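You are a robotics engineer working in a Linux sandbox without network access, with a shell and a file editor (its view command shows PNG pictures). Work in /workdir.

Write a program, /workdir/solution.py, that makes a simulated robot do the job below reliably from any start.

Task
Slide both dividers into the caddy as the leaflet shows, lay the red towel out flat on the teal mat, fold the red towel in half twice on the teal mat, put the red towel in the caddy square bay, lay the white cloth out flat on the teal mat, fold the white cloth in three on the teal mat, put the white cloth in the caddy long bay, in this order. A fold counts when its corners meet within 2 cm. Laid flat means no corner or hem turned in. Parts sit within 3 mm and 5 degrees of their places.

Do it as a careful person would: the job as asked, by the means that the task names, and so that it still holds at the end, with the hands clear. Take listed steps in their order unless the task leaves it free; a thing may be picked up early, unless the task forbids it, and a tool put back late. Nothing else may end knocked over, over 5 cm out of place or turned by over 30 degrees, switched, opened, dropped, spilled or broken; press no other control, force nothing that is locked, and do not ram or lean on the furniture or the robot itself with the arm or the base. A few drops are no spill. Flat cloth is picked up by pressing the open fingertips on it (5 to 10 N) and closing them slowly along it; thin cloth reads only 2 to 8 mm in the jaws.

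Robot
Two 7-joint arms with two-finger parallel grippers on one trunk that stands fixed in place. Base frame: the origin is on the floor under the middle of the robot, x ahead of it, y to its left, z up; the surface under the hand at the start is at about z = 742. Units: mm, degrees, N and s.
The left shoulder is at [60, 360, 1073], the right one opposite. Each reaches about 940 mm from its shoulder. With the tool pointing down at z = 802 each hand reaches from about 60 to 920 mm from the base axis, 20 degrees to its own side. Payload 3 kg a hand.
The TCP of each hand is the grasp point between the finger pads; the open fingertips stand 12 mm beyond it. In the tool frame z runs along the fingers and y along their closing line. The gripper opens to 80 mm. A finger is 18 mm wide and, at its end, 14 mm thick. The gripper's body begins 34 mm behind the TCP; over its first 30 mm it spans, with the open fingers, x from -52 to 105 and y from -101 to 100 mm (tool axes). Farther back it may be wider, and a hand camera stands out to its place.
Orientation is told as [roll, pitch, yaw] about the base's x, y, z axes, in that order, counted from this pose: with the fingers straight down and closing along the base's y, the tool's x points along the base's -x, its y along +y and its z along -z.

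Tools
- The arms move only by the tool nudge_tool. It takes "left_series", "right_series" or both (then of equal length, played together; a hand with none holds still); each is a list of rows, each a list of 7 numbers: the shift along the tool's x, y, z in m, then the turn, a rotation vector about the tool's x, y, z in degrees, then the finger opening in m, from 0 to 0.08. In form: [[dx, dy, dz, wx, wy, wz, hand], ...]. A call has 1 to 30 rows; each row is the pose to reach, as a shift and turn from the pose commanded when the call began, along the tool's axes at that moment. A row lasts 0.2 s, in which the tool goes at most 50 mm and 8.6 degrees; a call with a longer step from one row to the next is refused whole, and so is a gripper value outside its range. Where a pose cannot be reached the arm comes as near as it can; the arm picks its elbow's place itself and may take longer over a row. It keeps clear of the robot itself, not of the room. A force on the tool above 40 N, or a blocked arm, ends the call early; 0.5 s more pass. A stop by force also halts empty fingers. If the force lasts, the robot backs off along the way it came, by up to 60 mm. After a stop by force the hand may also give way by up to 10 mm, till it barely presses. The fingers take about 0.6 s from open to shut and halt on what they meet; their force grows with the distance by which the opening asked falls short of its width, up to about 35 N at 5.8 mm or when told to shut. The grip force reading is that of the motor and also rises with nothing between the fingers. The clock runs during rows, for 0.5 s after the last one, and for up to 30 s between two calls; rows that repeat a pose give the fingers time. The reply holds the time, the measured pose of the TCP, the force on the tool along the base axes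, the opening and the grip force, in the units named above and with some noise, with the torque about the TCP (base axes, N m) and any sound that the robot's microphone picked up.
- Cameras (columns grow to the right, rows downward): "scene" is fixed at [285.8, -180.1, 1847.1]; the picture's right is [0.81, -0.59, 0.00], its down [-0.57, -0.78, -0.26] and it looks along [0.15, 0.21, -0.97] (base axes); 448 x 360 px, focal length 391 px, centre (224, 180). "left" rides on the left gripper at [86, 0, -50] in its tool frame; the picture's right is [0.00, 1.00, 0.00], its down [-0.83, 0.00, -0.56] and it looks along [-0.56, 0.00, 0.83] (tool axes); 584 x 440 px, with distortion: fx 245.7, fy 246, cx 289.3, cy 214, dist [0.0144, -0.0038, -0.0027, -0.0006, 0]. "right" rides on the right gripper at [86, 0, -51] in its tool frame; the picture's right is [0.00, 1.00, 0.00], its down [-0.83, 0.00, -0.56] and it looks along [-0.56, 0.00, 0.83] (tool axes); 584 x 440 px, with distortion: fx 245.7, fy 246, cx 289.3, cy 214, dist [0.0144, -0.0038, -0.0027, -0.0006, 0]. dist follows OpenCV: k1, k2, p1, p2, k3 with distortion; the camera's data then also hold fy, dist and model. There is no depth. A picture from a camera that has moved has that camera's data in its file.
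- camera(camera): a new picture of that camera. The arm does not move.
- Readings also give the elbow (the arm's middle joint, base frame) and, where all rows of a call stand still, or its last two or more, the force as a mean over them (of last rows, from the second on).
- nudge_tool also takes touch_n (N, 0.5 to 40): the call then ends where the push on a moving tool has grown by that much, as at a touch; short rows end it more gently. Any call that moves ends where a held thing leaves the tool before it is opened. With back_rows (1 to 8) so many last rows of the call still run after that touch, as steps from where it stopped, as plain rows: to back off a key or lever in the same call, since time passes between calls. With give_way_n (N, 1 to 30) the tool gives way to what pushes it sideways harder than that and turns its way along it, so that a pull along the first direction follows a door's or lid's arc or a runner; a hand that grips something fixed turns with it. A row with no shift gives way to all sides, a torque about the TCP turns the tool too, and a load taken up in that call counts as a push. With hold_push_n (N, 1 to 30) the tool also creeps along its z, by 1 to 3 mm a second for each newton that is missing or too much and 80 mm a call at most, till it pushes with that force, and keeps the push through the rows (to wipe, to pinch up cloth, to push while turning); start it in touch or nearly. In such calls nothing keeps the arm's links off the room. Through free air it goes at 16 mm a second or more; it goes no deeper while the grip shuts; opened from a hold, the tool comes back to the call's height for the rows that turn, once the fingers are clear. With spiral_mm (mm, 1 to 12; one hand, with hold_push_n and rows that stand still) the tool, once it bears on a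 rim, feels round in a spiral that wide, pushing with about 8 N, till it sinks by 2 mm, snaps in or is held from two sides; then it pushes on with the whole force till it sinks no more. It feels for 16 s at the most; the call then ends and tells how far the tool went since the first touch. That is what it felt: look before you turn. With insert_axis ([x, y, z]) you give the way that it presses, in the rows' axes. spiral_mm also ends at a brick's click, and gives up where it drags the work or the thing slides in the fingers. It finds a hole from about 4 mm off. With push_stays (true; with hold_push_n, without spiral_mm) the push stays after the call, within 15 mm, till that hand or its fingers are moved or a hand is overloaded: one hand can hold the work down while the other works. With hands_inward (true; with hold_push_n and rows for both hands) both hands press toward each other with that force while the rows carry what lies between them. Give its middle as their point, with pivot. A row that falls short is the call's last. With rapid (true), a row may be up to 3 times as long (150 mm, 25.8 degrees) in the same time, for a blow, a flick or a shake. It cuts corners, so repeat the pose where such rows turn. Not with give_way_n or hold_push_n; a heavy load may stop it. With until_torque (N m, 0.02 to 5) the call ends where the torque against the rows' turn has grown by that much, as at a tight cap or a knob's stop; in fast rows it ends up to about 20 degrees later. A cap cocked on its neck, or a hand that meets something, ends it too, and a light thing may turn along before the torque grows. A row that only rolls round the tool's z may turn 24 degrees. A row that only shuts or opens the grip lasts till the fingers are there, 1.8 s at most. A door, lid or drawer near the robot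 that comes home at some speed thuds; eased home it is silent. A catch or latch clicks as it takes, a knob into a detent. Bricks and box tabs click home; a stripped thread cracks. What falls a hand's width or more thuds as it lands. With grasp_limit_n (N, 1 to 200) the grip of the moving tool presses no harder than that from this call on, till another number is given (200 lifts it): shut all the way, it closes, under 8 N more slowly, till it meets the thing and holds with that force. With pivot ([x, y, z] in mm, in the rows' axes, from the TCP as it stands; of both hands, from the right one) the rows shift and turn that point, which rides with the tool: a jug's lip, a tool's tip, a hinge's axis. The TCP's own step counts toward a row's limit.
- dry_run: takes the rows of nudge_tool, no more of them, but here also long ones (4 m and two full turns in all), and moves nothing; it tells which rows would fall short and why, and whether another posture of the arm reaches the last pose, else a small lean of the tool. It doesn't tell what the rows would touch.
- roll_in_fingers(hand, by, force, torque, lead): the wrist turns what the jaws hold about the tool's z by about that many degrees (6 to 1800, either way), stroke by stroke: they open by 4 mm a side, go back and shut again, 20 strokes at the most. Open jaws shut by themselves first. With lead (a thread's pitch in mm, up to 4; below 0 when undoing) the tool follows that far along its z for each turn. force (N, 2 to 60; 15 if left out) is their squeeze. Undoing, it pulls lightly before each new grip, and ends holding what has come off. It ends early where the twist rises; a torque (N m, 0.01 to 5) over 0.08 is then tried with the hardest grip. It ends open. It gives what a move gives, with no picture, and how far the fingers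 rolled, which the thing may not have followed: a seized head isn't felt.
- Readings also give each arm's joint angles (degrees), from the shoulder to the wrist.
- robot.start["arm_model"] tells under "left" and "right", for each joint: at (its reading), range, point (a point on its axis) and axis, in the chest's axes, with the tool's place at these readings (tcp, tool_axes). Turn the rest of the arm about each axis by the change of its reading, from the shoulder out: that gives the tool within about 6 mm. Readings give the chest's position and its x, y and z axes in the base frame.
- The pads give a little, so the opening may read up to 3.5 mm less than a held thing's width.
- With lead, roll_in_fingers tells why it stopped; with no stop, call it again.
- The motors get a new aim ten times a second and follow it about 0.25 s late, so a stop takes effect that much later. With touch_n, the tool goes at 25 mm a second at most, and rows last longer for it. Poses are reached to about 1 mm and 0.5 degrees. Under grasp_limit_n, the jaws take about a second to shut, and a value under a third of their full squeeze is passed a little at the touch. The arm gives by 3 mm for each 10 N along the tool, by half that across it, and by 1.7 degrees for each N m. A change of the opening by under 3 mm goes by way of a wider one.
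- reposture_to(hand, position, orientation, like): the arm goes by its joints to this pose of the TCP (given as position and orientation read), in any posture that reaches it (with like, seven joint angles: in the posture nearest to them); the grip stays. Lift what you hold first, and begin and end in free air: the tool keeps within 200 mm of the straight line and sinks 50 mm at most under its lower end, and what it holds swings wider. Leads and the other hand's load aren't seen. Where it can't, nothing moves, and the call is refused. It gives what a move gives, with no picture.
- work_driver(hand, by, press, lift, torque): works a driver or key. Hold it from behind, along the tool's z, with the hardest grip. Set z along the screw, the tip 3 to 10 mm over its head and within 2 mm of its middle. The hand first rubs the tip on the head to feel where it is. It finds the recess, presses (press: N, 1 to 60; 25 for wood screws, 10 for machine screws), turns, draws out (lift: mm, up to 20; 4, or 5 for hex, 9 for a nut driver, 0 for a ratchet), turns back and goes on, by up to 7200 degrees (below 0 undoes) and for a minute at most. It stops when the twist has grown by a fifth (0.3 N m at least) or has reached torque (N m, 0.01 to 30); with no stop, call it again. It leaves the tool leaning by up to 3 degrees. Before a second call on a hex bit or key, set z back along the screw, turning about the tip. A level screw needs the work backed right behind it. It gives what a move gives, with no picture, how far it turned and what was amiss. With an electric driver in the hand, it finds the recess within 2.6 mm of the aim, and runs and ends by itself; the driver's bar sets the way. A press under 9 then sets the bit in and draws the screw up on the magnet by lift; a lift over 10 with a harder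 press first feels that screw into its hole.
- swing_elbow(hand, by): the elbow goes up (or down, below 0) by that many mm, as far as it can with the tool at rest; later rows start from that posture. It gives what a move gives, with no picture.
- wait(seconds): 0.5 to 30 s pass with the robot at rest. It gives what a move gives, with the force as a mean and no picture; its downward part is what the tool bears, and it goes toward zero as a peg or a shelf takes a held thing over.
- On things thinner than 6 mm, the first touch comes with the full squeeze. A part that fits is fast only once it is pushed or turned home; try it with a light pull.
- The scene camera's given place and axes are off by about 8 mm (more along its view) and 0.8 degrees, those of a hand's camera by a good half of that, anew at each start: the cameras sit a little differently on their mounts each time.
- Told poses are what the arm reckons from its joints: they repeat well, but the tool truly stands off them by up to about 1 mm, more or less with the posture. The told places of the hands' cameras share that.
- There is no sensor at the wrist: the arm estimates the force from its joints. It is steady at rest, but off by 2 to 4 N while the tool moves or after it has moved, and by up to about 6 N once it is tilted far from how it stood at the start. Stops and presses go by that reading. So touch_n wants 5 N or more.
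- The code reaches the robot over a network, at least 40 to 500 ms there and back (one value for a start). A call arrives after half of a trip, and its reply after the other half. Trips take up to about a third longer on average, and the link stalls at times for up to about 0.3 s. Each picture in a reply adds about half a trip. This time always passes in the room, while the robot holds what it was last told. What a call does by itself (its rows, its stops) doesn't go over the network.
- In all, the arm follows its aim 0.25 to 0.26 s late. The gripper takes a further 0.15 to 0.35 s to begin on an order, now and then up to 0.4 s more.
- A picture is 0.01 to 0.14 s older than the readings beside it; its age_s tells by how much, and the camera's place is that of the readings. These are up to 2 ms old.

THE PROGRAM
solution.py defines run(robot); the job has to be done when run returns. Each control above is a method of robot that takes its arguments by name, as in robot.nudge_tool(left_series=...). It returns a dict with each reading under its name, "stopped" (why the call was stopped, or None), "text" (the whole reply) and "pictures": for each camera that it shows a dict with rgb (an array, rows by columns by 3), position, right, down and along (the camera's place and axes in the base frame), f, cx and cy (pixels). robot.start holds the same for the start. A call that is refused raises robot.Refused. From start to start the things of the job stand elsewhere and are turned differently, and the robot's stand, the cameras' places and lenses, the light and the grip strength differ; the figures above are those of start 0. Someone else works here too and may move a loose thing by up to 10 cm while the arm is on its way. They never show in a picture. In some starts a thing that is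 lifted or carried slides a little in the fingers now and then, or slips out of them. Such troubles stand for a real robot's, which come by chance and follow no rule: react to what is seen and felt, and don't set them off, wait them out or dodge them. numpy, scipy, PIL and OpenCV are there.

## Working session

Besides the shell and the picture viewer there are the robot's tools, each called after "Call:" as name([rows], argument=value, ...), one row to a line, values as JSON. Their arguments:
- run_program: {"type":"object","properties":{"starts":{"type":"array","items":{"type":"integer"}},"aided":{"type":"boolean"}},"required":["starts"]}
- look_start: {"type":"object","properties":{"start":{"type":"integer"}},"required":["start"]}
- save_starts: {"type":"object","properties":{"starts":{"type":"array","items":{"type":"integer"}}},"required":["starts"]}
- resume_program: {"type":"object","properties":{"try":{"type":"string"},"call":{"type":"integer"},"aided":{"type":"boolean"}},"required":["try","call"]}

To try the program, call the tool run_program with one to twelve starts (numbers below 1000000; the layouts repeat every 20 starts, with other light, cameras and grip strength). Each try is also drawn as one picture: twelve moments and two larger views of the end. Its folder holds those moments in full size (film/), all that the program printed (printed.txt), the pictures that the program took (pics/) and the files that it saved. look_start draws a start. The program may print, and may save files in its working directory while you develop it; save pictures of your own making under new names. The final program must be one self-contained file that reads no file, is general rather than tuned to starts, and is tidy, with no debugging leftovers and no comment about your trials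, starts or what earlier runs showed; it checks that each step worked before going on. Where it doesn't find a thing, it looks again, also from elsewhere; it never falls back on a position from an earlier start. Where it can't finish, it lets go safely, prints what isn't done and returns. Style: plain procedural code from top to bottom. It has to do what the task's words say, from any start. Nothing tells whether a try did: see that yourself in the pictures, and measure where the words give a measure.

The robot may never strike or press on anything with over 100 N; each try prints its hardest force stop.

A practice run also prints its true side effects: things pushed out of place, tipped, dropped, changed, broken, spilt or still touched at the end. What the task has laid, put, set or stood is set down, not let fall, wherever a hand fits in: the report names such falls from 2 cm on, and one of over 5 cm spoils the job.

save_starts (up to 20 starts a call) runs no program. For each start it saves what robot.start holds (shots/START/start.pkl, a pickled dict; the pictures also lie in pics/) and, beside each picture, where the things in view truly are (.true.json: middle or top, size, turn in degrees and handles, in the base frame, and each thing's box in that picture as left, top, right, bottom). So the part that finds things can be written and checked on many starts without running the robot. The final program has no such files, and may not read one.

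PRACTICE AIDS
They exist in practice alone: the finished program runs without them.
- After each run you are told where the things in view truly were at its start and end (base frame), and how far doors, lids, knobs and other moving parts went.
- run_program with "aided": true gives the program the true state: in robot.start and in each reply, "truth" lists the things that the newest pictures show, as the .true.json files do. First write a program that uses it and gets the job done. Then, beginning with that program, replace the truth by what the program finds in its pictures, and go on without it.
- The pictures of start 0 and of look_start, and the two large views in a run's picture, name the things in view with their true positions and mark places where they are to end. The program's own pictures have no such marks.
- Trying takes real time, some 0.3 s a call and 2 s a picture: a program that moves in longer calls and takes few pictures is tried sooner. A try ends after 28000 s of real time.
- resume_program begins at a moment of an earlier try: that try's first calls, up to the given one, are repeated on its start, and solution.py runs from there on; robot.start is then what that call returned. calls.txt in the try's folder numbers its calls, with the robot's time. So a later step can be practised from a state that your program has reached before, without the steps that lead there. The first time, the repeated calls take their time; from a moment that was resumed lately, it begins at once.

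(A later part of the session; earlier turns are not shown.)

```bash
cd /workdir/dev; cat p60_cloth.py
```

```text
# ---------------------------------------------------------------- handling cloth
# A grip is a dict of the tool's axes and of where the TCP stands with the fingers open (start) and shut (end).
TUNE = dict(push=9, rounds=7, shake=1, bite=(34, 34, 54, 48), roll=(2.4, 2.9, 2.0, 3.0), tilt=20, over=2, prefer=0, drop=40, foldh=18,
            hshare=0.45, hturn=-4, zover=4, stowh=22, fall=0, zshare=1 / 3, shots=0)
SLANT = 45.0                       # the doubled towel lies at this angle, so that the hands can stand side by side for both folds


def over_mat(xy, height):
    """The place for the TCP that has the fingertips this high over the mat's level."""
    return at(xy, STATE["mat"]["z"] + TIP + height)


def from_mat(xy):
    """How far ahead of the mat's middle and how far left of it a point is."""
    return (xy - on_mat(0, 0)) @ np.column_stack([towards(mat_heading()), across(towards(mat_heading()))])


def work_place():
    """The middle of a cloth that is laid out: a little to the left, which keeps the right hand off the caddy."""
    return on_mat(-18, 16)


def easy_yaw(hand, closing):
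    """The yaw, easiest on the wrist, that has the fingers close along this direction."""
    return wrapped(heading(closing) + 90, -45 * SIDE[hand], 180)


def upright(hand, yaw, gap=CLOTH_SIDE):
    """Tool axes for work on the mat: the camera lifted a little, or the right hand leaning away where the left one is close."""
    leans = (0.0, 8.0) if hand == "left" else (-13.0, 7.0)
    return turned(yaw, np.interp(gap, (135, 200), leans))


def leaning(pose, way, angle):
    """The tool axes with the hand leant over towards this direction."""
    return Rotation.from_rotvec(angle * at(across(way), 0), degrees=True).as_matrix() @ pose


def on_cloth(border, points):
    return all(cv2.pointPolygonTest(border.astype(np.float32), tuple(point), False) > 0 for point in points)


def surface_grip(border, tip, closing, wide=44.0):
    """A pinch of the top layer, as near to a tip of the outline as both open fingertips stand on the cloth; or None."""
    feet = np.array([a * (wide / 2 + 13) * closing + b * 10 * across(closing) for a in (-1, 1) for b in (-1, 1)])
    shifts = np.array(list(itertools.product(np.arange(-66, 67, 3.0), repeat=2)))
    for shift in shifts[np.argsort(np.linalg.norm(shifts, axis=1))]:
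        if on_cloth(border, tip + shift + feet):
            return {"start": tip + shift, "end": tip + shift, "wide": wide, "bite": 32.0}
    return None


def edge_grip(border, point, inward, yaw, layers=1):
    """A pinch of all layers at the edge near a point: one fingertip holds the cloth down, the other sweeps the edge up to it."""
    bite, lead = TUNE["bite"][layers - 1], 13.0
    offsets = (border - point) @ np.column_stack([inward, across(inward)])
    lanes = [offsets[(np.abs(offsets[:, 1] - lane) < 1.5) & (np.abs(offsets[:, 0]) < 40), 0] for lane in (-8, 0, 8)]
    if not all(len(lane) for lane in lanes):
        return None
    edge = [lane.min() for lane in lanes]
    pad = point + (np.median(edge) + bite) * inward
    wide = min(bite + lead + np.median(edge) - min(edge), 78.0)
    if not on_cloth(border, [pad + a * inward + b * across(inward) for a in (0, 12) for b in (-8, 8)]):
        return None
    start = pad - wide / 2 * inward
    return {"start": start, "end": pad + 2 * inward, "wide": wide, "bite": bite, "pad": pad,
            "pose": leaning(turned(yaw), inward, -TUNE["roll"][layers - 1])}


def corner_grip(hand, border, tip, inward, turn, layers=1):
    """An edge pinch as near to a corner as there is room for the fingertips and, if it can be, for the hand; or None."""
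    sideways = -SIDE[hand] * across(towards(turn))
    grips = [grip for inset in range(16 if layers == 1 else 12, 40, 2)
             if (grip := edge_grip(border, tip + inset * sideways, inward, turn - 90 * SIDE[hand], layers))]
    return max(grips, key=lambda grip: in_reach(hand, grip), default=None)


def edge_point(border, through, outward):
    """Where a line through a point leaves the outline, in this direction."""
    offsets = (border - through) @ np.column_stack([outward, across(outward)])
    lane = offsets[np.abs(offsets[:, 1]) < 4, 0]
    if not len(lane):
        raise Trouble("the cloth has an odd shape")
    return through + lane.max() * outward


def touch_down(grips):
    """Bring the open fingertips to just over the cloth."""
    hovers = {hand: over_mat(grip["start"], 110) for hand, grip in grips.items()}
    if len(grips) == 2:
        between = hovers["left"] - hovers["right"]
        hovers = {hand: hovers[hand] + SIDE[hand] * unit(between) * max(240 - np.linalg.norm(between), 0) / 2 for hand in HANDS}
    lift_clear(grips)
    for hand, grip in grips.items():
        swing(hand, hovers[hand] + 60 * UP, grip["pose"])
    go({hand: (hovers[hand], grip["pose"], grip["wide"]) for hand, grip in grips.items()})
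    go({hand: [(over_mat(grip["start"], 70),), (over_mat(grip["start"], 36),)] for hand, grip in grips.items()}, rest=1)
    move({hand: (over_mat(grip["start"], 7), grip["pose"]) for hand, grip in grips.items()}, step=5.0, touch_n=12)


def press_through(rows, push):
    """Keep the fingertips pressed on the cloth through these rows of (point, axes, opening), going on after a stop."""
    for _ in range(5):
        why = play({hand: [(at(xy, position(hand)[2]), pose, grip) for xy, pose, grip in each[:1] * 5 + each]
                    for hand, each in rows.items()}, hold_push_n=push)
        if not why:
            return
        show("JOLT", list(rows))  #D
        row = re.search(r"row (\d+)", why)
        done = max(int(row.group(1)) - 7, 0) if row else 0
        rows = {hand: each[min(done, len(each) - 1):] for hand, each in rows.items()}
        push = max(push - 1.0, 6.0)


def pinch(grips):
    """Press the open fingertips on the cloth, close them slowly along it, and raise it a little."""
    touch_down(grips)
    shares = [*np.linspace(0, 1, int(max(grip["wide"] for grip in grips.values()) / 4) + 1), 1, 1]
    press_through({hand: [(grip["start"] + share * (grip["end"] - grip["start"]), grip["pose"], (1 - share) * grip["wide"])
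                          for share in shares] for hand, grip in grips.items()}, TUNE["push"])
    set_grip({hand: 0.0 for hand in grips})
    show("pinched", list(grips))  #D
    if TUNE["shots"]: [shot(h, "t_%04d_%s0" % (STATE["reading"]["time"], h[0])) for h in grips]  #D
    move({hand: (position(hand) + 10 * UP, None, 0.0) for hand in grips}, step=4.0, rest=2)
    log("raised", *[opening(hand) for hand in grips], "edge" if all("pad" in g for g in grips.values()) else "face")  #D
    if not all(holding(hand) for hand in grips):
        move({hand: (position(hand) - 6 * UP,) for hand in grips}, step=5.0)
        release(grips)
        raise Trouble("the fingers did not catch the cloth")


def carry(goals, step=24.0, rest=0):
    """Move with cloth in the fingers."""
    why = move(goals, step, rest)
    if not all(holding(hand) for hand in goals):
        raise Trouble("the cloth slipped out of the fingers")
    if why:
        raise Trouble(why)


def release(hands, wide=28.0):
    """Open the fingers and draw them back out of the cloth."""
    set_grip({hand: wide for hand in hands})
    move({hand: (position(hand) - 75 * axes(hand)[:, 2],) for hand in hands}, step=16.0)


def drop_edge(hands, way, wide=56.0):
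    """Let a trailed edge fall forward: the leading finger opens away from it while the other stays."""
    play({hand: [(position(hand) + at(share * wide / 2 * way, 0), axes(hand), wide) for share in (0, 0.1, 0.3, 0.55, 0.8, 0.95)]
          for hand in hands})


def side_by_side(middle, gap, height, turn):
    """Waypoints for both hands, this far apart about a point, with their cameras outward."""
    return {hand: (over_mat(middle + SIDE[hand] * gap / 2 * across(towards(turn)), height), upright(hand, turn - 90 * SIDE[hand], gap))
            for hand in HANDS}


def together(*steps):
    return {hand: [step[hand] for step in steps] for hand in HANDS}


def hands_gap():
    return np.linalg.norm(position("left") - position("right"))


def drag(hand, grip, end, height):
    """Pinch the cloth and trail it straight to a point."""
    park(other(hand))
    pinch({hand: grip})
    way = unit(end - grip["end"])
    carry({hand: [(over_mat(grip["end"] + 12 * way, height),), (over_mat(end - 12 * way, height),), (over_mat(end, 10),)]}, rest=1)
    release([hand], 44.0)


def pinch_pair(grips):
    """Make two edge pinches side by side; where they lie close, the right hand goes first and leans away."""
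    between = grips["left"]["end"] - grips["right"]["end"]
    if np.linalg.norm(between) > 165:
        pinch(grips)
        return
    park("left")
    pinch({"right": grips["right"]})
    pose = upright("right", yaw_and_lean("right", grips["right"]["pose"])[0], 0)
    carry({"right": (at(grips["right"]["end"] - 3 * unit(between), STATE["mat"]["z"] + 12) - TIP * pose[:, 2], pose)}, step=8.0)
    pinch({"left": grips["left"]})


def shake():
    """Shake out the hanging cloth."""
    play({hand: [(position(hand) + rise * UP, axes(hand), 0.0) for rise in (60, -10, 90, -10, 90, -10, 0, 0)] for hand in HANDS}, rapid=True)


def lay_out(hem):
    """Lift the cloth by the two corners of a hem, draw the hem straight, and trail the cloth onto the mat."""
    turn, grips = hem["turn"], hem["grips"]
    (pinch_pair if hem["by edge"] else pinch)(grips)
    way = -towards(mat_heading()) * np.sign(hem["inward"] @ towards(turn))
    end = work_place() + (CLOTH_SIDE / 2 - grips["left"]["bite"] + 4) * way
    if not hem["by edge"]:
        end = end + 35 * across(towards(mat_heading()))
    start, gap, held = end - 235 * way, hands_gap(), (position("left") + position("right"))[:2] / 2
    for shares in ((0.0, 0.2), (0.4,), (0.6,), (0.8, 1.0)):
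        carry(together(*[side_by_side(held + (start - held) * share, gap, 130 + 130 * share ** 0.5, turn + (mat_heading() - turn) * share)
                         for share in shares]), step=30.0)
        raise_elbow("left")
    move(side_by_side(start, CLOTH_SIDE - 18, 260, mat_heading()), step=4.0, touch_n=6)
    gap = hands_gap() - 7
    log("gap", gap)  #D
    carry(side_by_side(start, gap, 260, mat_heading()))
    if TUNE["shake"]:
        shake()
    low = TUNE["drop"] if hem["by edge"] else 6
    steps = [(-230, 232), (-25, 44), (6, max(low, 24)), (2, low)]
    carry(together(*[side_by_side(end + ahead * way, gap, height, mat_heading()) for ahead, height in steps]), step=22.0, rest=1)
    if hem["by edge"]:
        drop_edge(HANDS, way)
    else:
        set_grip({hand: 10.0 for hand in HANDS}, 2)
        press_through({hand: [(position(hand)[:2] + 24 * share * way, axes(hand), 10 + 44 * share) for share in [*np.linspace(0, 1, 9), 1, 1]]
                       for hand in HANDS}, 5.0)
    release(HANDS, 56.0)
    return way


def in_reach(hand, grip):
    """Whether the hand can make this grip, with its body clear of the dividers and of what stands behind the mat."""
    dividers = [plate_point(plate, along, 0, DIVIDER_HEIGHT / 2) for plate in map(seated_plate, DIVIDER_LENGTH)
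                for along in np.linspace(-plate["length"] / 2, plate["length"] / 2, 25)]
    x, y, z = ((dividers - over_mat(grip["start"], 0)) @ grip["pose"]).T
    touching = (z < -31) & (x > -54) & (x < 108) & (np.abs(y) < np.where(x < 36, 104, 45))
    ahead, left = from_mat(grip["start"])
    behind = max(from_mat((over_mat(grip["start"], 0) + grip["pose"] @ [x, y, 0])[:2])[0] for x in (-40, 40) for y in (-100, 100))
    return (stretch_to(hand, grip["start"]) < REACH - 10 and not touching.any() and ahead > -175
            and behind < (236 if left < 290 else 280))


def grips_for(border, ends, inward, turn):
    """Grips for the two corners of a hem: at the edge where both hands have room to stand upright, else on the cloth's face."""
    yaws = {hand: turn - 90 * SIDE[hand] for hand in HANDS}
    grips = {hand: corner_grip(hand, border, ends[hand]["tip"], inward, turn) for hand in HANDS}
    if all(grips.values()) and np.linalg.norm(grips["left"]["end"] - grips["right"]["end"]) > 118:
        return grips, True
    grips = {hand: surface_grip(border, ends[hand]["tip"], inward) for hand in HANDS}
    gap = np.linalg.norm(grips["left"]["end"] - grips["right"]["end"]) if all(grips.values()) else 0.0
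    if gap < 100:
        return None, False
    return {hand: dict(grips[hand], pose=upright(hand, yaws[hand], gap)) for hand in HANDS}, False


def best_hem(cloth, trailed):
    """The two corners most likely to be the ends of one hem that both hands can take, with a mark for how doubtful that is.

    trailed is the direction in which the cloth was last drawn; the hem that came last then is the likeliest to be clean.
    """
    border, hems = cloth["border"], []
    for first, second in itertools.permutations(corners_of(cloth), 2):
        chord = second["tip"] - first["tip"]
        length, inward = np.linalg.norm(chord), across(unit(chord))
        turn = wrapped(heading(chord) - 90, 10, 180)
        if not 0.48 * CLOTH_SIDE < length < 1.06 * CLOTH_SIDE or not -48 < turn < 68:
            continue
        between = np.roll(border, -first["index"], axis=0)[:(second["index"] - first["index"]) % len(border)]
        bulge = (between - first["tip"]) @ inward
        doubt = (first["flaw"] + second["flaw"] + abs(length - CLOTH_SIDE + 10) / 30 + max(-bulge.min() - 4, 0) / 10
                 + max(bulge.max() - 12, 0) / 20 + abs(turn) / 60 - inward @ trailed)
        if doubt > 16:
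            continue
        ends = dict(zip(HANDS, sorted((first, second), key=lambda corner: -corner["tip"] @ across(towards(turn)))))
        grips, by_edge = grips_for(border, ends, inward, turn)
        if grips:
            doubt += sum(max(np.linalg.norm(grips[hand]["end"] - ends[hand]["tip"]) - 42, 0) for hand in HANDS) / 15
            doubt += 2.5 * (cloth["area"] > 0.7 * CLOTH_SIDE ** 2 and inward @ towards(mat_heading()) > 0)
            hems.append({"grips": grips, "by edge": by_edge, "ends": ends, "turn": turn, "inward": inward, "doubt": doubt})
    return min(hems, key=lambda hem: hem["doubt"], default=None)


def haul(cloth, hem):
    """Slide the whole cloth, with this hem trailing, to where both hands reach its corners; returns its new middle."""
    shifts = [(length + 2 * abs(angle), length, towards(heading(hem["inward"]) + angle + TUNE["hturn"]))
              for length in range(0, 260, 10) for angle in range(-180, 180, 10)]
    for _, length, way in sorted(shifts, key=lambda shift: shift[0]):
        shift = (length + 40) * way
        places = from_mat(cloth["border"] + shift)
        if (places[:, 0].min() > -165 and places[:, 1].min() > -150 and places[:, 1].max() < 358
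                and all(in_reach(hand, dict(grip, start=grip["start"] + length * way)) for hand, grip in hem["grips"].items())):
            spot = TUNE["hshare"] * hem["ends"]["left"]["tip"] + (1 - TUNE["hshare"]) * hem["ends"]["right"]["tip"] + 60 * hem["inward"]
            grip = surface_grip(cloth["border"], spot, hem["inward"])
            for hand in sorted(HANDS, key=lambda each: stretch_to(each, spot)):
                if grip and in_reach(hand, dict(grip, pose=turned(easy_yaw(hand, hem["inward"])))):
                    log("FETCH", grip["end"], shift, hand)  #D
                    drag(hand, dict(grip, pose=turned(easy_yaw(hand, hem["inward"]))), grip["end"] + shift, 12)
                    return cloth["middle"] + shift
    return trail_corner(cloth)


def trail_corner(cloth):
    """Trail the cloth across the mat by its best corner on the far right."""
    corner = max(corners_of(cloth), key=lambda corner: corner["tip"] @ towards(mat_heading() - 50) - 15 * corner["flaw"])
    log("DRAW", corner["tip"], corner["flaw"])  #D
    closing = across(corner["inward"])
    grip = surface_grip(cloth["border"], corner["tip"], closing)
    hand = "left" if grip["end"][1] > 60 else "right"
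    drag(hand, dict(grip, pose=upright(hand, easy_yaw(hand, closing))), on_mat(55, -115), 25)
    return on_mat(0, 0)


def cloth_axes(cloth, slant=0.0):
    """The directions of a squarely laid cloth's edges that point away from the robot and to its left."""
    ahead = towards(wrapped(cloth["angle"], mat_heading() + slant, 90))
    return ahead, across(ahead)


def square_corners(cloth, slant=0.0):
    """The corners of a squarely laid cloth, by (far or near, left or right) as 1 or -1."""
    ahead, left = cloth_axes(cloth, slant)
    return {(a, b): cloth["border"][np.argmax(cloth["border"] @ (a * ahead + b * left))] for a in (1, -1) for b in (1, -1)}


def lies_flat(cloth, slack):
    corners = square_corners(cloth)
    sides = [np.linalg.norm(corners[a, b] - corners[b, -a]) for a, b in corners]
    log("sides", np.array(sides), cloth["area"])  #D
    return min(sides) > CLOTH_SIDE - 20 - 3 * slack and cloth["gap"] < 22 and cloth["area"] > (0.915 - 0.01 * slack) * CLOTH_SIDE ** 2


def flatten(colour, near):
    trailed = np.array([TUNE["prefer"], 0.0])
    for done in range(TUNE["rounds"]):
        cloth = see_cloth(colour, near)
        near = cloth["middle"]
        dcloth(colour, cloth)  #D
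        if lies_flat(cloth, max(done - 3, 0)) and np.linalg.norm(near - work_place()) < 25:
            return cloth
        hem = best_hem(cloth, trailed)
        beyond = [hand for hand in HANDS if hem and not in_reach(hand, hem["grips"][hand])]
        try:
            if not hem:
                near = trail_corner(cloth)
            elif beyond:
                trailed = 2 * hem["inward"]
                near = haul(cloth, hem)
            else:
                log("LAY", hem["grips"]["left"]["end"], hem["grips"]["right"]["end"], hem["turn"], hem["doubt"], hem["by edge"])  #D
                trailed = 1.5 * lay_out(hem)
                near = work_place()
        except Trouble as trouble:
            print(f"{CLOTH_NAME[colour]}: {trouble}")
            log("TROUBLE", trouble); show()  #D
            let_go()
    dcloth(colour, see_cloth(colour, near))  #D
    raise Trouble(f"the {CLOTH_NAME[colour]} does not lie flat")


def crease_spot(cloth, side, way, share):
    """A point just inside the edge on this side, so far along it in this direction, and the end of that edge."""
    through = cloth["middle"] + (CLOTH_SIDE / 2 - 35) * side
    first, last = (edge_point(cloth["border"], through, each) for each in (-way, way))
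    spot = edge_point(cloth["border"], first + share * (last - first), side) - 17 * side
    return spot, spot + (1 - share) * (last - first)


def face_grip(spot, pose):
    return {"start": spot, "end": spot, "wide": 44.0, "pose": pose}


def fold_in_half(cloth):
    """Lift the cloth along its middle until both halves hang, and trail it slantwise onto the mat."""
    ahead, left = cloth_axes(cloth)
    pinch({hand: face_grip(crease_spot(cloth, SIDE[hand] * left, ahead, 0.5)[0], upright(hand, heading(ahead) - 90 * SIDE[hand]))
           for hand in HANDS})
    gap, turn = hands_gap() + 2, mat_heading() + SLANT - 90
    way = towards(turn)
    end = work_place() + 64 * way
    carry(together(side_by_side(cloth["middle"], gap, 80, heading(ahead)), side_by_side(cloth["middle"] - 30 * ahead, gap, 140, heading(ahead)),
                   side_by_side(end - 150 * way, gap, 140, turn)), step=18.0, rest=1)
    carry(together(*[side_by_side(end - back * way, gap, height, turn) for back, height in ((145, 130), (20, 16), (0, 7))]), step=18.0, rest=1)
    release(HANDS)
    return work_place()


def far_edge_grips(cloth, slant, layers):
    """Edge pinches for both far corners of a folded cloth."""
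    corners, (ahead, _) = square_corners(cloth, slant), cloth_axes(cloth, slant)
    grips = {hand: corner_grip(hand, cloth["border"], corners[1, SIDE[hand]], -ahead, heading(ahead), layers) for hand in HANDS}
    if not all(grips.values()) or np.linalg.norm(grips["left"]["end"] - grips["right"]["end"]) < 92:
        raise Trouble("there is no room for both hands on the edge")
    log("GRIPS", grips["left"]["end"], grips["right"]["end"], np.linalg.norm(grips["left"]["end"] - grips["right"]["end"]))  #D
    return grips


def fold_again(cloth):
    """Take the far end of the doubled cloth by both corners and lay it on the near end."""
    ahead, _ = cloth_axes(cloth, SLANT)
    grips = far_edge_grips(cloth, SLANT, 2)
    pinch_pair(grips)
    goals = {}
    for hand, grip in grips.items():
        end = edge_point(cloth["border"], grip["end"], -ahead) + (grip["bite"] - TUNE["over"]) * ahead
        reach, goals[hand] = np.linalg.norm(end - grip["end"]) / 2, []
        for share, height, lean in ((0.12, 0.33 * reach, 0.2), (0.35, 0.58 * reach, 0.6), (0.55, 0.6 * reach, 0.9),
                                    (0.8, max(0.33 * reach + 8, TUNE["foldh"] + 8), 1), (0.97, TUNE["foldh"] + 4, 1), (1, TUNE["foldh"], 1)):
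            pose = leaning(upright(hand, heading(ahead) - 90 * SIDE[hand], 0), -ahead, lean * TUNE["tilt"])
            goals[hand].append((at(grip["end"] + share * (end - grip["end"]), STATE["mat"]["z"] + height) - TIP * pose[:, 2], pose))
    carry(goals, step=16.0, rest=1)
    [shot(h, "t_%04d_%s2" % (STATE["reading"]["time"], h[0])) for h in HANDS]  #D
    if TUNE["fall"]:
        drop_edge(HANDS, -ahead)
    release(HANDS, 56.0 if TUNE["fall"] else 28.0)
    return cloth["middle"] - CLOTH_SIDE / 4 * ahead


def fold_in_three(cloth):
    """Pinch a crease a third of the way in from the far hem and draw it over to the near hem."""
    ahead, left = cloth_axes(cloth)
    spots = {hand: crease_spot(cloth, SIDE[hand] * left, -ahead, TUNE["zshare"]) for hand in HANDS}
    pinch({hand: face_grip(spots[hand][0], upright(hand, heading(ahead) - 90 * SIDE[hand])) for hand in HANDS})
    carry({hand: [(over_mat(spots[hand][1] + (20 - TUNE["zover"] + back) * ahead, height),)
                  for back, height in ((130, 30), (75, 42), (25, 24), (0, 8))] for hand in HANDS}, step=16.0, rest=1)
    release(HANDS)
    return cloth["middle"] - CLOTH_SIDE / 3 * ahead


def lift_folded(cloth, slant, layers):
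    """Take the folded cloth by both ends of its far crease and lift it clear; returns the hands' gap and how long it hangs."""
    ahead, _ = cloth_axes(cloth, slant)
    grips = far_edge_grips(cloth, slant, layers)
    pinch_pair(grips)
    held, gap = (grips["left"]["end"] + grips["right"]["end"]) / 2, hands_gap()
    hanging = np.linalg.norm(edge_point(cloth["border"], held, -ahead) - held)
    carry(together(side_by_side(held - 0.25 * hanging * ahead, gap, 0.6 * hanging, heading(ahead)),
                   side_by_side(held - 0.6 * hanging * ahead, gap, hanging + CADDY_HEIGHT + 35, heading(ahead))), step=16.0)
    [shot(h, "t_%04d_%s1" % (STATE["reading"]["time"], h[0])) for h in HANDS]; tshow("red towel" if layers == 4 else "white cloth", "hang")  #D
    return gap, hanging


def stow_square(cloth):
    """Take the folded towel by both ends of its last crease and trail it into the square bay."""
    gap, hanging = lift_folded(cloth, SLANT, 4)
    turn = wrapped(STATE["caddy"]["angle"], 0, 90)
    way, bay = towards(turn), bay_middle("red")
    end = bay + (hanging - TUNE["bite"][3]) / 2 * way
    carry(side_by_side(bay - 80 * way, gap, hanging + CADDY_HEIGHT + 35, turn), step=18.0, rest=3)
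    carry(together(side_by_side(bay - 76 * way, gap, hanging + 10, turn), side_by_side(end - 10 * way, gap, 42, turn),
                   side_by_side(end + 4 * way, gap, TUNE["stowh"] + 8, turn), side_by_side(end, gap, TUNE["stowh"] + 2, turn)), step=12.0, rest=1)
    [shot(h, "t_%04d_%s2" % (STATE["reading"]["time"], h[0])) for h in HANDS]  #D
    drop_edge(HANDS, way, 44.0)
    move({hand: (position(hand) + 90 * UP,) for hand in HANDS}, step=16.0)


def leant_apart(middle, gap, height, turn, share):
    """Waypoints for the hands one behind the other, the left wrist leaning to the left and the right one to the right."""
    poses = {hand: leaning(turned(turn - 90 * SIDE[hand]), towards(turn), share * lean) for hand, lean in (("left", 14), ("right", -12))}
    return {hand: (at(middle + SIDE[hand] * gap / 2 * across(towards(turn)), STATE["mat"]["z"] + height) - TIP * pose[:, 2], pose)
            for hand, pose in poses.items()}


def stow_strip(cloth):
    """Take the folded cloth by both ends and set it into the long bay, with the right elbow out of the left arm's way."""
    gap, hanging = lift_folded(cloth, 0, 3)
    turn = wrapped(STATE["caddy"]["angle"], 0, 180) + 90
    way, bay, high = towards(turn), bay_middle("white"), hanging + CADDY_HEIGHT + 40
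    halfway = leant_apart(STATE["caddy"]["middle"] + 65 * way - 20 * towards(turn - 90), gap, high, turn - 55, 0.4)
    carry(halfway, step=18.0)
    STATE["reading"] = STATE["robot"].swing_elbow(hand="right", by=-60)
    nearly = leant_apart(bay + 50 * way, gap, high, turn - 30, 0.6)
    carry(together(nearly, leant_apart(bay, gap, high, turn - 10, 0.8), leant_apart(bay - 28 * way, gap, high, turn, 1.0)), step=18.0, rest=2)
    end = bay + ((hanging - TUNE["bite"][2]) / 2 + 4) * way
    carry(together(leant_apart(bay - 28 * way, gap, hanging + 12, turn, 1.0), leant_apart(end + 6 * way, gap, TUNE["stowh"] + 8, turn, 0.8),
                   leant_apart(end, gap, TUNE["stowh"] + 2, turn, 0.8)), step=10.0, rest=1)
    show("stow"); [shot(h, "t_%04d_%s2" % (STATE["reading"]["time"], h[0])) for h in HANDS]  #D
    drop_edge(HANDS, way, 44.0)
    move({hand: (position(hand) + 80 * UP,) for hand in HANDS}, step=16.0)
    move({"left": [nearly["left"], halfway["left"]]})


def bay_middle(colour):
    inner = CADDY_SIZE / 2 - CADDY_WALL
    if colour == "red":
        return in_caddy(STATE["caddy"], (SHORT_SLOT - 2 - inner) / 2, (LONG_SLOT + 2 + inner) / 2)
    return in_caddy(STATE["caddy"], 0, (LONG_SLOT - 2 - inner) / 2)


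def do_red():
    cloth = flatten("red", np.array([450.0, 310.0]))
    cloth = see_cloth("red", fold_in_half(cloth))
    dcloth("red", cloth, "F1")  #D
    TUNE["shots"] = 1  #D
    cloth = see_cloth("red", fold_again(cloth))
    dcloth("red", cloth, "F2")  #D
    stow_square(cloth)


def do_white():
    cloth = flatten("white", np.array([620.0, 300.0]))
    cloth = see_cloth("white", fold_in_three(cloth))
    dcloth("white", cloth, "F1")  #D
    TUNE["shots"] = 1  #D
    stow_strip(cloth)
```

```bash
cd /workdir/dev; cat p20_vision.py p30_survey.py p50_cloth_seeing.py
```

```text
# ---------------------------------------------------------------- seeing

def mounted(view, mount):
    """The view as seen from a camera that sits off its told place by mount (shift, then turn, in its own axes)."""
    place, frame = view["told"]
    return dict(view, place=place + frame @ mount[:3],
                frame=frame @ Rotation.from_rotvec(mount[3:6], degrees=True).as_matrix())


def view_of(picture, hand):
    frame = Rotation.from_matrix(np.column_stack([picture["right"], picture["down"], picture["along"]])).as_matrix()
    lens = np.array([[picture["f"], 0, picture["cx"]], [0, picture.get("fy", picture["f"]), picture["cy"]], [0, 0, 1.0]])
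    view = mounted({"rgb": np.asarray(picture["rgb"], np.float32) * STATE["balance"][hand],
                    "told": (np.array(picture["position"], float), frame),
                    "lens": lens, "dist": np.array(picture.get("dist", np.zeros(5)), float),
                    "tcp": position(hand), "tool": axes(hand), "opening": opening(hand)}, STATE["mount"][hand])
    view["free"] = clear_of_hand(view)
    return view


def look(hand):
    return view_of(STATE["robot"].camera(camera=hand)["pictures"][hand], hand)


def pixels_of(view, points):
    """Where the points show in the picture; points out of sight get a place outside it."""
    local = (np.asarray(points, float) - view["place"]) @ view["frame"]
    depth = np.maximum(local[..., 2], 1e-6)
    x, y = local[..., 0] / depth, local[..., 1] / depth
    excess = np.maximum(np.hypot(x, y) / 1.9, 1.0)
    x, y = x / excess, y / excess
    k1, k2, p1, p2, k3 = view["dist"]
    r2 = x * x + y * y
    swell = 1 + r2 * (k1 + r2 * (k2 + r2 * k3))
    u = view["lens"][0, 0] * (x * swell + 2 * p1 * x * y + p2 * (r2 + 2 * x * x)) + view["lens"][0, 2]
    v = view["lens"][1, 1] * (y * swell + 2 * p2 * x * y + p1 * (r2 + 2 * y * y)) + view["lens"][1, 2]
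    return np.stack([u, v], axis=-1)


def rays_of(view, pixels):
    flat = cv2.undistortPoints(np.asarray(pixels, float).reshape(-1, 1, 2), view["lens"], view["dist"]).reshape(-1, 2)
    return np.column_stack([flat, np.ones(len(flat))]) @ view["frame"].T


def on_plane(view, pixels, point, normal=UP):
    """Where the pixels' rays meet the plane through the point."""
    rays = rays_of(view, pixels)
    return view["place"] + rays * ((np.asarray(point) - view["place"]) @ normal / (rays @ normal))[:, None]


def sample(image, pixels, outside=0.0):
    pixels = np.asarray(pixels, np.float32)
    return cv2.remap(image, pixels[..., 0].copy(), pixels[..., 1].copy(), cv2.INTER_LINEAR,
                     borderMode=cv2.BORDER_CONSTANT, borderValue=(outside,) * 3)


def tints(rgb):
    """Redness and blueness against green, each between -1 and 1 and free of brightness."""
    red, green, blue = np.moveaxis(cv2.GaussianBlur(rgb, (0, 0), 0.8), -1, 0)
    return (red - green) / (red + green + 6), (blue - green) / (blue + green + 6)


def light(view, weights):
    """A mix of the colour channels in linear light, in which blurred edges keep their place."""
    return (128 * (view["rgb"] / 128) ** 2.1) @ np.float32(weights)


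def colour_mask(rgb, colour):
    redness, blueness = tints(rgb)
    if colour == "teal":
        return (redness < -0.17) & (blueness > -0.2)
    if colour == "yellow":
        return (blueness < -0.6) & (redness < 0.4)
    if colour == "red":
        return (redness + 0.6 * blueness > 0.13) & (redness > 0.12) & (blueness > -0.45)
    neutral = (redness > -0.12) & (redness < 0.16) & (blueness > -0.15 + 0.2 * np.maximum(redness, 0))
    return neutral & (rgb.sum(axis=-1) > 12)


def blobs(mask, least):
    """The connected parts of a mask that have at least so many pixels, largest first."""
    count, labels, stats, _ = cv2.connectedComponentsWithStats(mask.astype(np.uint8), connectivity=4)
    order = 1 + np.argsort(-stats[1:, cv2.CC_STAT_AREA])
    return [labels == k for k in order if stats[k, cv2.CC_STAT_AREA] >= least]


def clear_of_hand(view):
    """The part of a hand's picture that its own fingers and body leave free."""
    free = np.ones(view["rgb"].shape[:2], np.uint8)
    half = view["opening"] / 2
    for side in (-1, 1):
        for box in ([(x, y, z) for x in (-14, 14) for y in (half - 4, half + 19) for z in (-14, 16)],
                    [(x, y, z) for x in (-16, 17) for y in (half + 2, half + 33) for z in (-6, -36)]):
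            corners = view["tcp"] + np.array(box) * [1, side, 1] @ view["tool"].T
            cv2.fillConvexPoly(free, cv2.convexHull(pixels_of(view, corners).astype(np.int32)), 0)
    body = view["tcp"] + np.array([[24, 0, -29]]) @ view["tool"].T
    free[max(int(pixels_of(view, body)[0, 1]), 0):] = 0
    return free


def plan(view, z, middle, half, grain=1.0):
    """A picture of the plane at height z from straight above: rows run along x, columns along y."""
    ticks = np.arange(-half, half + grain / 2, grain)
    xs, ys = np.meshgrid(middle[0] + ticks, middle[1] + ticks, indexing="ij")
    pixels = pixels_of(view, np.stack([xs, ys, np.full_like(xs, z)], axis=-1))
    return {"rgb": sample(view["rgb"], pixels), "seen": sample(view["free"].astype(np.float32), pixels) > 0.99,
            "origin": np.asarray(middle[:2], float) - half, "grain": grain}


def outline(chart, mask):
    """The outer border of a mask in a plan, as points in the base frame, counter-clockwise."""
    borders, _ = cv2.findContours(mask.astype(np.uint8), cv2.RETR_EXTERNAL, cv2.CHAIN_APPROX_NONE)
    points = chart["origin"] + max(borders, key=len)[:, 0, ::-1] * chart["grain"]
    return points if cv2.contourArea(points.astype(np.float32), True) > 0 else points[::-1]


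def box_round(points):
    """Middle, heading of the longer side, length and width of the least rectangle round the points."""
    middle, (length, width), angle = cv2.minAreaRect(np.asarray(points, np.float32))
    if length < width:
        length, width, angle = width, length, angle + 90
    return np.array(middle, float), wrapped(angle, 0, 180), length, width


def box_corners(middle, angle, length, width, z):
    along = towards(angle)
    return np.array([at(middle + a * along * length / 2 + b * across(along) * width / 2, z)
                     for a, b in ((-1, -1), (1, -1), (1, 1), (-1, 1))])


def edge_pixels(view, signal, start, end, inward, search, least):
    """Where the signal rises most steeply towards the inside, near the picture of the line from start to end."""
    shares = np.linspace(0.06, 0.94, 40)[:, None]
    points = start + (end - start) * shares
    base = pixels_of(view, points)
    run = pixels_of(view, points + unit(end - start)) - base
    normal = np.column_stack([-run[:, 1], run[:, 0]]) / np.maximum(np.linalg.norm(run, axis=1), 1e-9)[:, None]
    normal *= np.sign(np.sum(normal * (pixels_of(view, points + inward) - base), axis=1))[:, None]
    offsets = np.arange(-search - 2, search + 2.01, 0.25)
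    grid = base[:, None] + normal[:, None] * offsets[:, None]
    sideways = normal[:, None, ::-1] * [1, -1]
    profiles = np.mean([sample(signal, grid + k * sideways) for k in (-2, -1, 0, 1, 2)], axis=0)
    slopes = 4 * ndimage.gaussian_filter1d(profiles, 3.0, axis=1, order=1)
    peaks = 1 + np.argmax(slopes[:, 1:-1], axis=1)
    before, top, after = (slopes[np.arange(len(base)), peaks + k] for k in (-1, 0, 1))
    found = offsets[peaks] + 0.125 * (after - before) / np.maximum(2 * top - before - after, 1e-6)
    free = sample(view["free"].astype(np.float32), grid).min(axis=1) > 0.99
    return (base + normal * found[:, None])[free & (np.abs(found) < search) & (top > least)]


def misses(view, pixels, start, end):
    """How many pixels each of these lies off the picture of the line from start to end."""
    if not len(pixels):
        return np.zeros(0)
    return rays_of(view, pixels) @ unit(np.cross(start - view["place"], end - view["place"])) * view["lens"][0, 0]


# ---------------------------------------------------------------- the bench, the mat and the caddy

def lift_clear(hands):
    """Raise low hands straight up, clear of everything on the bench."""
    clear = STATE["mat"]["z"] + 150
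    low = {hand: (at(position(hand), clear),) for hand in hands if position(hand)[2] < clear - 10}
    if low:
        move(low)


def park(*hands):
    """Raise the hands and draw them back to their own sides."""
    lift_clear(hands)
    for hand in hands:
        place = np.array([410.0, 470.0 * SIDE[hand], STATE["mat"]["z"] + 270])
        if np.linalg.norm(position(hand) - place) < 10:
            continue
        if not holding(hand):
            swing(hand, place, turned(-30 * SIDE[hand]))
        if np.linalg.norm(position(hand) - place) > 10:
            move({hand: (place, turned(-30 * SIDE[hand]))})


def let_go():
    """Set down on the mat whatever the hands hold, and draw them back."""
    for hand in HANDS:
        if holding(hand):
            if not holding(other(hand)):
                park(other(hand))
                over = at(STATE["mat"]["middle"], max(position(hand)[2], STATE["mat"]["z"] + 150))
                move({hand: [(at(position(hand), over[2]),), (over, turned())]})
            lowering = {each: (at(position(each), STATE["mat"]["z"] + TIP + 6),) for each in HANDS if holding(each)}
            move(lowering, step=5.0, touch_n=8)
            set_grip({each: 40.0 for each in lowering}, 2)
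    park(*HANDS)


def look_down(hand, xy, height, yaw=0.0):
    """A picture from that high over a point of the bench."""
    place, pose = camera_pose(at(xy, STATE["mat"]["z"] + height), yaw)
    lift_clear([hand])
    if abs(elbow_offset(hand)) > 25:
        swing(hand, place, pose)
    go({hand: (place, pose, 80.0)}, rest=1)
    return look(hand)


def search(finder, what, hands=HANDS):
    """Look over the bench, from one place after another, until the finder gives something."""
    for x, y, height in ((520, 290, 450), (500, 130, 480), (650, 400, 480), (400, 480, 420)):
        for hand in (hand for hand in hands if not holding(hand)):
            if abs(position(other(hand))[1]) < 380 and y < 250:
                park(other(hand))
            found = finder(look_down(hand, (x, y * SIDE[hand]), height))
            if found is not None:
                return found
    raise Trouble(f"the {what} was not found")


def spot_mat(view):
    chart = plan(view, STATE["mat"]["z"], view["place"], 600, 2.0)
    for part in blobs(colour_mask(chart["rgb"], "teal"), 10000)[:1]:
        middle, angle, length, width = box_round(outline(chart, part))
        if width > 0.75 * MAT_SIZE[1]:
            return {"middle": middle, "angle": angle, "length": length, "width": width, "z": STATE["mat"]["z"]}
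    return None


def feel_mat(hand):
    """Find the mat's height by resting the shut fingertips on it."""
    mat = STATE["mat"]
    go({hand: [(at(mat["middle"], mat["z"] + 160), turned(), 0.0), (at(mat["middle"], mat["z"] + TIP + 18),)]}, rest=1)
    if not move({hand: (at(mat["middle"], mat["z"] - 10),)}, step=3.0, touch_n=6):
        raise Trouble("the mat was not felt")
    play({hand: [(position(hand), axes(hand), 0.0)] * 6}, hold_push_n=6)
    show("felt", [hand])  #D
    mat["z"] = position(hand)[2] - TIP - 0.5
    go({hand: (position(hand) + 100 * UP, None, 80.0)})


def calibrate(hand):
    """Find how the hand's camera truly sits, and the mat's place, from views of the mat's edges."""
    mat = STATE["mat"]
    views = []
    for ahead, height, yaw, pitch in ((0, 350, -75 * SIDE[hand], 24), (0, 350, 75 * SIDE[hand], 24),
                                      (-140, 220, 0, -3), (35, 260, 0, 36)):
        go({hand: camera_pose(at(mat["middle"] + [ahead, 0], mat["z"] + height), yaw, pitch)}, rest=1)
        views.append(look(hand))
    guess = np.array([0, 0, 0, 0, 0, 0, *mat["middle"], mat["angle"], mat["length"], mat["width"], mat["z"]], float)
    for reach in (22, 6, 2.5):
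        corners = box_corners(guess[6:8], *guess[8:])
        edges = [(view, k, edge_pixels(mounted(view, guess), light(view, (-1, 1, 0)), corners[k - 1], corners[k],
                                       unit(2 * corners.mean(axis=0) - corners[k - 1] - corners[k]), reach, 3))
                 for view in views for k in range(4)]

        def errors(values):
            box = box_corners(values[6:8], *values[8:])
            return np.concatenate([misses(mounted(view, values), pixels, box[k - 1], box[k]) for view, k, pixels in edges]
                                  + [values[:3] / 20, values[3:6] / 2, [2 * (values[11] - mat["z"])]])

        guess = least_squares(errors, guess, loss="soft_l1", f_scale=0.3).x
    if np.sum(np.abs(errors(guess)) < 0.5) < 250:
        raise Trouble(f"the {hand} camera could not be set by the mat's edges")
    STATE["mount"][hand] = guess[:6]
    STATE["mat"] = {"middle": guess[6:8], "angle": guess[8], "length": guess[9], "width": guess[10], "z": mat["z"]}
    log("calibrated", hand, guess)  #D
    tint = np.median(views[0]["rgb"][colour_mask(views[0]["rgb"], "teal")], axis=0)
    STATE["balance"][hand] = np.float32(MAT_TINT * tint[1] / tint)


def mat_heading():
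    return wrapped(STATE["mat"]["angle"], 0, 90)


def on_mat(ahead, left):
    """A point given from the mat's middle, along its sides."""
    return STATE["mat"]["middle"] + ahead * towards(mat_heading()) + left * across(towards(mat_heading()))


def rim_level():
    return STATE["mat"]["z"] - MAT_THICKNESS + CADDY_HEIGHT


def spot_caddy(view):
    """The caddy's rough place: a grey square with coloured bench all round it."""
    grain = 4.0
    chart = plan(view, rim_level(), view["place"], 560, grain)
    grey = np.where(chart["seen"], 2.0 * colour_mask(chart["rgb"], "grey") - 1, 0).astype(np.float32)
    ticks = np.arange(-60, 61) * grain
    xs, ys = np.meshgrid(ticks, ticks, indexing="ij")
    best = (0.0, None)
    for angle in range(-45, 45, 3):
        c, s = towards(angle)
        inside = CADDY_SIZE / 2 - np.maximum(np.abs(c * xs + s * ys), np.abs(c * ys - s * xs))
        band, ring = (inside > 0) & (inside < 40), (inside < 0) & (inside > -14)
        score = cv2.filter2D(grey, -1, np.float32(band / band.sum() - ring / ring.sum()), borderType=cv2.BORDER_CONSTANT)
        if score.max() > best[0]:
            cell = np.array(np.unravel_index(np.argmax(score), score.shape))
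            best = (score.max(), {"middle": chart["origin"] + cell * grain, "angle": float(angle)})
    return best[1] if best[0] > 1.1 else None


def fit_caddy(view, caddy):
    """The caddy's exact place, from the outline of its rounded rim; None if the picture does not bear it out."""
    signal = -np.abs(light(view, (1, -1, 0))) - np.abs(light(view, (0, 1, -1)))
    yellow = ndimage.binary_dilation(colour_mask(view["rgb"], "yellow"), iterations=2)
    view = dict(view, free=view["free"] & ~yellow)
    guess = np.array([*caddy["middle"], caddy["angle"], 0.0])

    def sides(values):
        for k in range(4):
            outward = towards(values[2] + 90 * k)
            from_outside = (view["place"][:2] - values[:2]) @ outward > CADDY_SIZE / 2
            z = rim_level() + values[3] - (CADDY_HEIGHT - 2 if from_outside else 2)
            middle = values[:2] + outward * (CADDY_SIZE / 2 - 2)
            yield at(middle - 150 * across(outward), z), at(middle + 150 * across(outward), z), at(outward, 0)

    for reach in (12, 4, 2):
        edges = [edge_pixels(view, signal, start + 2 * outward, end + 2 * outward, -outward, reach, 2.5)
                 for start, end, outward in sides(guess)]

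        def errors(values):
            parts = [[values[3] / 2], (values[:3] - guess[:3]) / 100]
            for pixels, (start, end, outward) in zip(edges, sides(values)):
                clear = unit(np.cross(end - start, start - view["place"]))
                clear *= 2 * np.sign(clear @ outward)
                parts.append(misses(view, pixels, start + clear, end + clear))
            return parts

        guess = least_squares(lambda values: np.concatenate(errors(values)), guess, loss="cauchy", f_scale=0.5).x
    agreeing = [np.sum(np.abs(part) < 0.8) for part in errors(guess)[2:]]
    if sorted(agreeing)[1] < 6 or sum(agreeing) < 40:
        return None
    return {"middle": guess[:2], "angle": guess[2]}


def in_caddy(caddy, along, left):
    """A point given in the caddy's own axes: along the long divider, and towards the short one's side."""
    return caddy["middle"] + along * towards(caddy["angle"]) + left * across(towards(caddy["angle"]))


def ribs_show(view, caddy):
    """How plainly ribs show where the leaflet has the three slots, on walls that are otherwise smooth."""
    wall = CADDY_SIZE / 2 - 8
    shade = np.log(cv2.GaussianBlur(view["rgb"].mean(axis=2), (0, 0), 0.6) + 8)
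    total = 0.0
    for slot, run in (((-wall, LONG_SLOT), (0, 1)), ((wall, LONG_SLOT), (0, 1)), ((SHORT_SLOT, wall), (1, 0))):
        grid = [[at(in_caddy(caddy, *(np.array(slot) + k * np.array(run))), rim_level() - depth) for k in range(-14, 15)]
                for depth in range(4, 28, 4)]
        total += np.abs(np.diff(sample(shade, pixels_of(view, grid)), axis=1)).mean()
    return total


def find_caddy():
    """Find the caddy and which way round it stands."""
    for height in (360, 420):
        caddy = search(spot_caddy, "caddy", ("right", "left"))
        hand = nearer_hand(caddy["middle"])
        hand = other(hand) if holding(hand) else hand
        park(other(hand))
        view = look_down(hand, caddy["middle"], height)
        caddy = fit_caddy(view, spot_caddy(view) or caddy)
        if caddy is not None:
            ways = [dict(caddy, angle=wrapped(caddy["angle"] + turn)) for turn in (0, 90, 180, 270)]
            STATE["caddy"] = max(ways, key=lambda way: ribs_show(view, way))
            return
    raise Trouble("the caddy's rim was not made out")


def survey():
    """Find the mat, set both cameras by it, and find the caddy."""
    STATE["mat"] = search(spot_mat, "teal mat")
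    for hand in ("right", "left"):
        park(other(hand))
        if hand == "right":
            feel_mat(hand)
        calibrate(hand)
    park("left")
    find_caddy()


# ---------------------------------------------------------------- seeing cloth

def white_mask(chart):
    """What is pale and colourless on the bench, leaving out the caddy and whatever stands behind the mat."""
    grey = colour_mask(chart["rgb"], "grey")
    parts = blobs(ndimage.binary_opening(~grey & chart["seen"] & (chart["rgb"].sum(axis=-1) > 90), iterations=3), 3000)
    if not parts:
        return np.zeros_like(grey)
    coloured, bench = np.any(parts, axis=0), np.zeros(grey.shape, np.uint8)
    cv2.fillConvexPoly(bench, cv2.convexHull(np.argwhere(coloured)[:, ::-1].astype(np.int32)), 1)
    size = CADDY_SIZE + 6
    for box in (box_corners(STATE["caddy"]["middle"], STATE["caddy"]["angle"], size, size, 0),
                box_corners(on_mat(MAT_SIZE[0] / 2 + 208, 0), mat_heading(), 400, MAT_SIZE[1], 0)):
        cv2.fillConvexPoly(bench, np.int32((box[:, :2] - chart["origin"]) / chart["grain"])[:, ::-1], 0)
    return grey & (bench > 0) & (chart["rgb"][..., 1] > 0.7 * np.median(chart["rgb"][coloured, 1]))


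def spot_cloth(views, colour):
    """The cloth's outline and shading, and whether all of it shows; glare, which moves from view to view, drops out."""
    middle = np.mean([view["place"] for view in views], axis=0)
    charts = [plan(view, STATE["mat"]["z"] + 2, middle, 380) for view in views]
    chart, seen = charts[0], np.all([chart["seen"] for chart in charts], axis=0)
    masks = [colour_mask(chart["rgb"], "red") if colour == "red" else white_mask(chart) for chart in charts]
    mask = ndimage.binary_opening(np.all(masks, axis=0) & seen, iterations=2)
    hidden = ~ndimage.binary_erosion(seen, iterations=3)
    shade = np.log(cv2.GaussianBlur(chart["rgb"].sum(axis=2), (0, 0), 1.0) + 20)
    found = []
    for part in blobs(mask, 6000)[:4]:
        part = cv2.morphologyEx(part.astype(np.uint8), cv2.MORPH_CLOSE, cv2.getStructuringElement(cv2.MORPH_ELLIPSE, (17, 17))) > 0
        border = resampled(outline(chart, part))
        inner = ndimage.binary_erosion(ndimage.binary_fill_holes(part), iterations=5)
        if box_round(border)[2] < 1.55 * CLOTH_SIDE and box_round(border)[3] > 45:
            found.append(dict(box_of(border), border=border, whole=not (part & hidden).any(),
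                              points=chart["origin"] + np.argwhere(inner), shades=shade[inner]))
    return max(found, key=lambda cloth: cloth["whole"], default=None)


def see_cloth(colour, near):
    """Look down on the cloth, which is thought to lie near this point."""
    for _ in range(4):
        hand = "left" if near[1] > -170 else "right"
        park(other(hand))
        asides = (80, -80) if colour == "white" and np.abs(from_mat(near)).max() > 70 else (0,)
        found = spot_cloth([look_down(hand, np.minimum(near + [0, aside], [620, 440]), 380) for aside in asides], colour)
        cloth = found or search(lambda view: spot_cloth([view], colour), CLOTH_NAME[colour])
        if found and cloth["whole"] and np.linalg.norm(cloth["middle"] - near) < 110:
            return cloth
        near = cloth["middle"]
    raise Trouble(f"the {CLOTH_NAME[colour]} is not seen whole")


def box_of(border):
    """The least rectangle round an outline, and how far its worst corner is from the outline."""
    middle, angle, length, width = box_round(border)
    gaps = [np.linalg.norm(border - corner[:2], axis=1).min() for corner in box_corners(middle, angle, length, width, 0)]
    return {"middle": middle, "angle": angle, "length": length, "width": width, "gap": max(gaps),
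            "area": cv2.contourArea(border.astype(np.float32))}


def unevenness(cloth, point, radius):
    """How much the cloth's shading varies round a point: about 0 where it lies smooth, 1 or more at a fold."""
    shades = cloth["shades"][np.linalg.norm(cloth["points"] - point, axis=1) < radius]
    return math.log((shades.std() + 0.004) / 0.016) if len(shades) > 20 else 2.0


def resampled(border, spacing=1.0):
    """A closed line, smoothed and with evenly spaced points."""
    border = ndimage.gaussian_filter1d(border.astype(float), 1.2, axis=0, mode="wrap")
    loop = np.vstack([border, border[:1]])
    run = np.concatenate([[0.0], np.cumsum(np.linalg.norm(np.diff(loop, axis=0), axis=1))])
    marks = np.arange(0, run[-1], spacing)
    return np.column_stack([np.interp(marks, run, loop[:, k]) for k in (0, 1)])


def corners_of(cloth):
    """The tips of an outline, in order round it, each with the two edges that leave it and a mark for how like a true corner it is."""
    border, count = cloth["border"], len(cloth["border"])
    ahead, behind = np.roll(border, -14, axis=0) - border, border - np.roll(border, 14, axis=0)
    bend = np.degrees(np.arctan2(behind[:, 0] * ahead[:, 1] - behind[:, 1] * ahead[:, 0], np.sum(ahead * behind, axis=1)))
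    corners = []
    for k in np.flatnonzero((bend > 42) & (bend == ndimage.maximum_filter1d(bend, 25, mode="wrap"))):
        edges, waviness = [], 0.0
        for way in (1, -1):
            points = border[(k + way * np.arange(4, 30)) % count]
            direction = np.linalg.svd(points - points.mean(axis=0), full_matrices=False)[2][0]
            direction *= np.sign(direction @ (points[-1] - points[0]))
            edges.append((points.mean(axis=0), direction))
            waviness += np.std((points - points.mean(axis=0)) @ across(direction))
        angle = (heading(edges[1][1]) - heading(edges[0][1])) % 360
        tip, bluntness = border[k], 10.0
        if 30 < angle < 140:
            meeting = edges[0][0] + edges[0][1] * np.linalg.solve(np.column_stack([edges[0][1], -edges[1][1]]), edges[1][0] - edges[0][0])[0]
            bluntness = np.linalg.norm(meeting - tip)
            tip = meeting if bluntness < 4 else tip
        flaw = abs(angle - 88) / 18 + waviness / 2 + max(bluntness - 2, 0) / 6 + 1.4 * unevenness(cloth, tip, 22)
        corners.append({"tip": tip, "index": k, "angle": angle, "inward": towards(heading(edges[0][1]) + angle / 2), "flaw": flaw})
    return corners
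```

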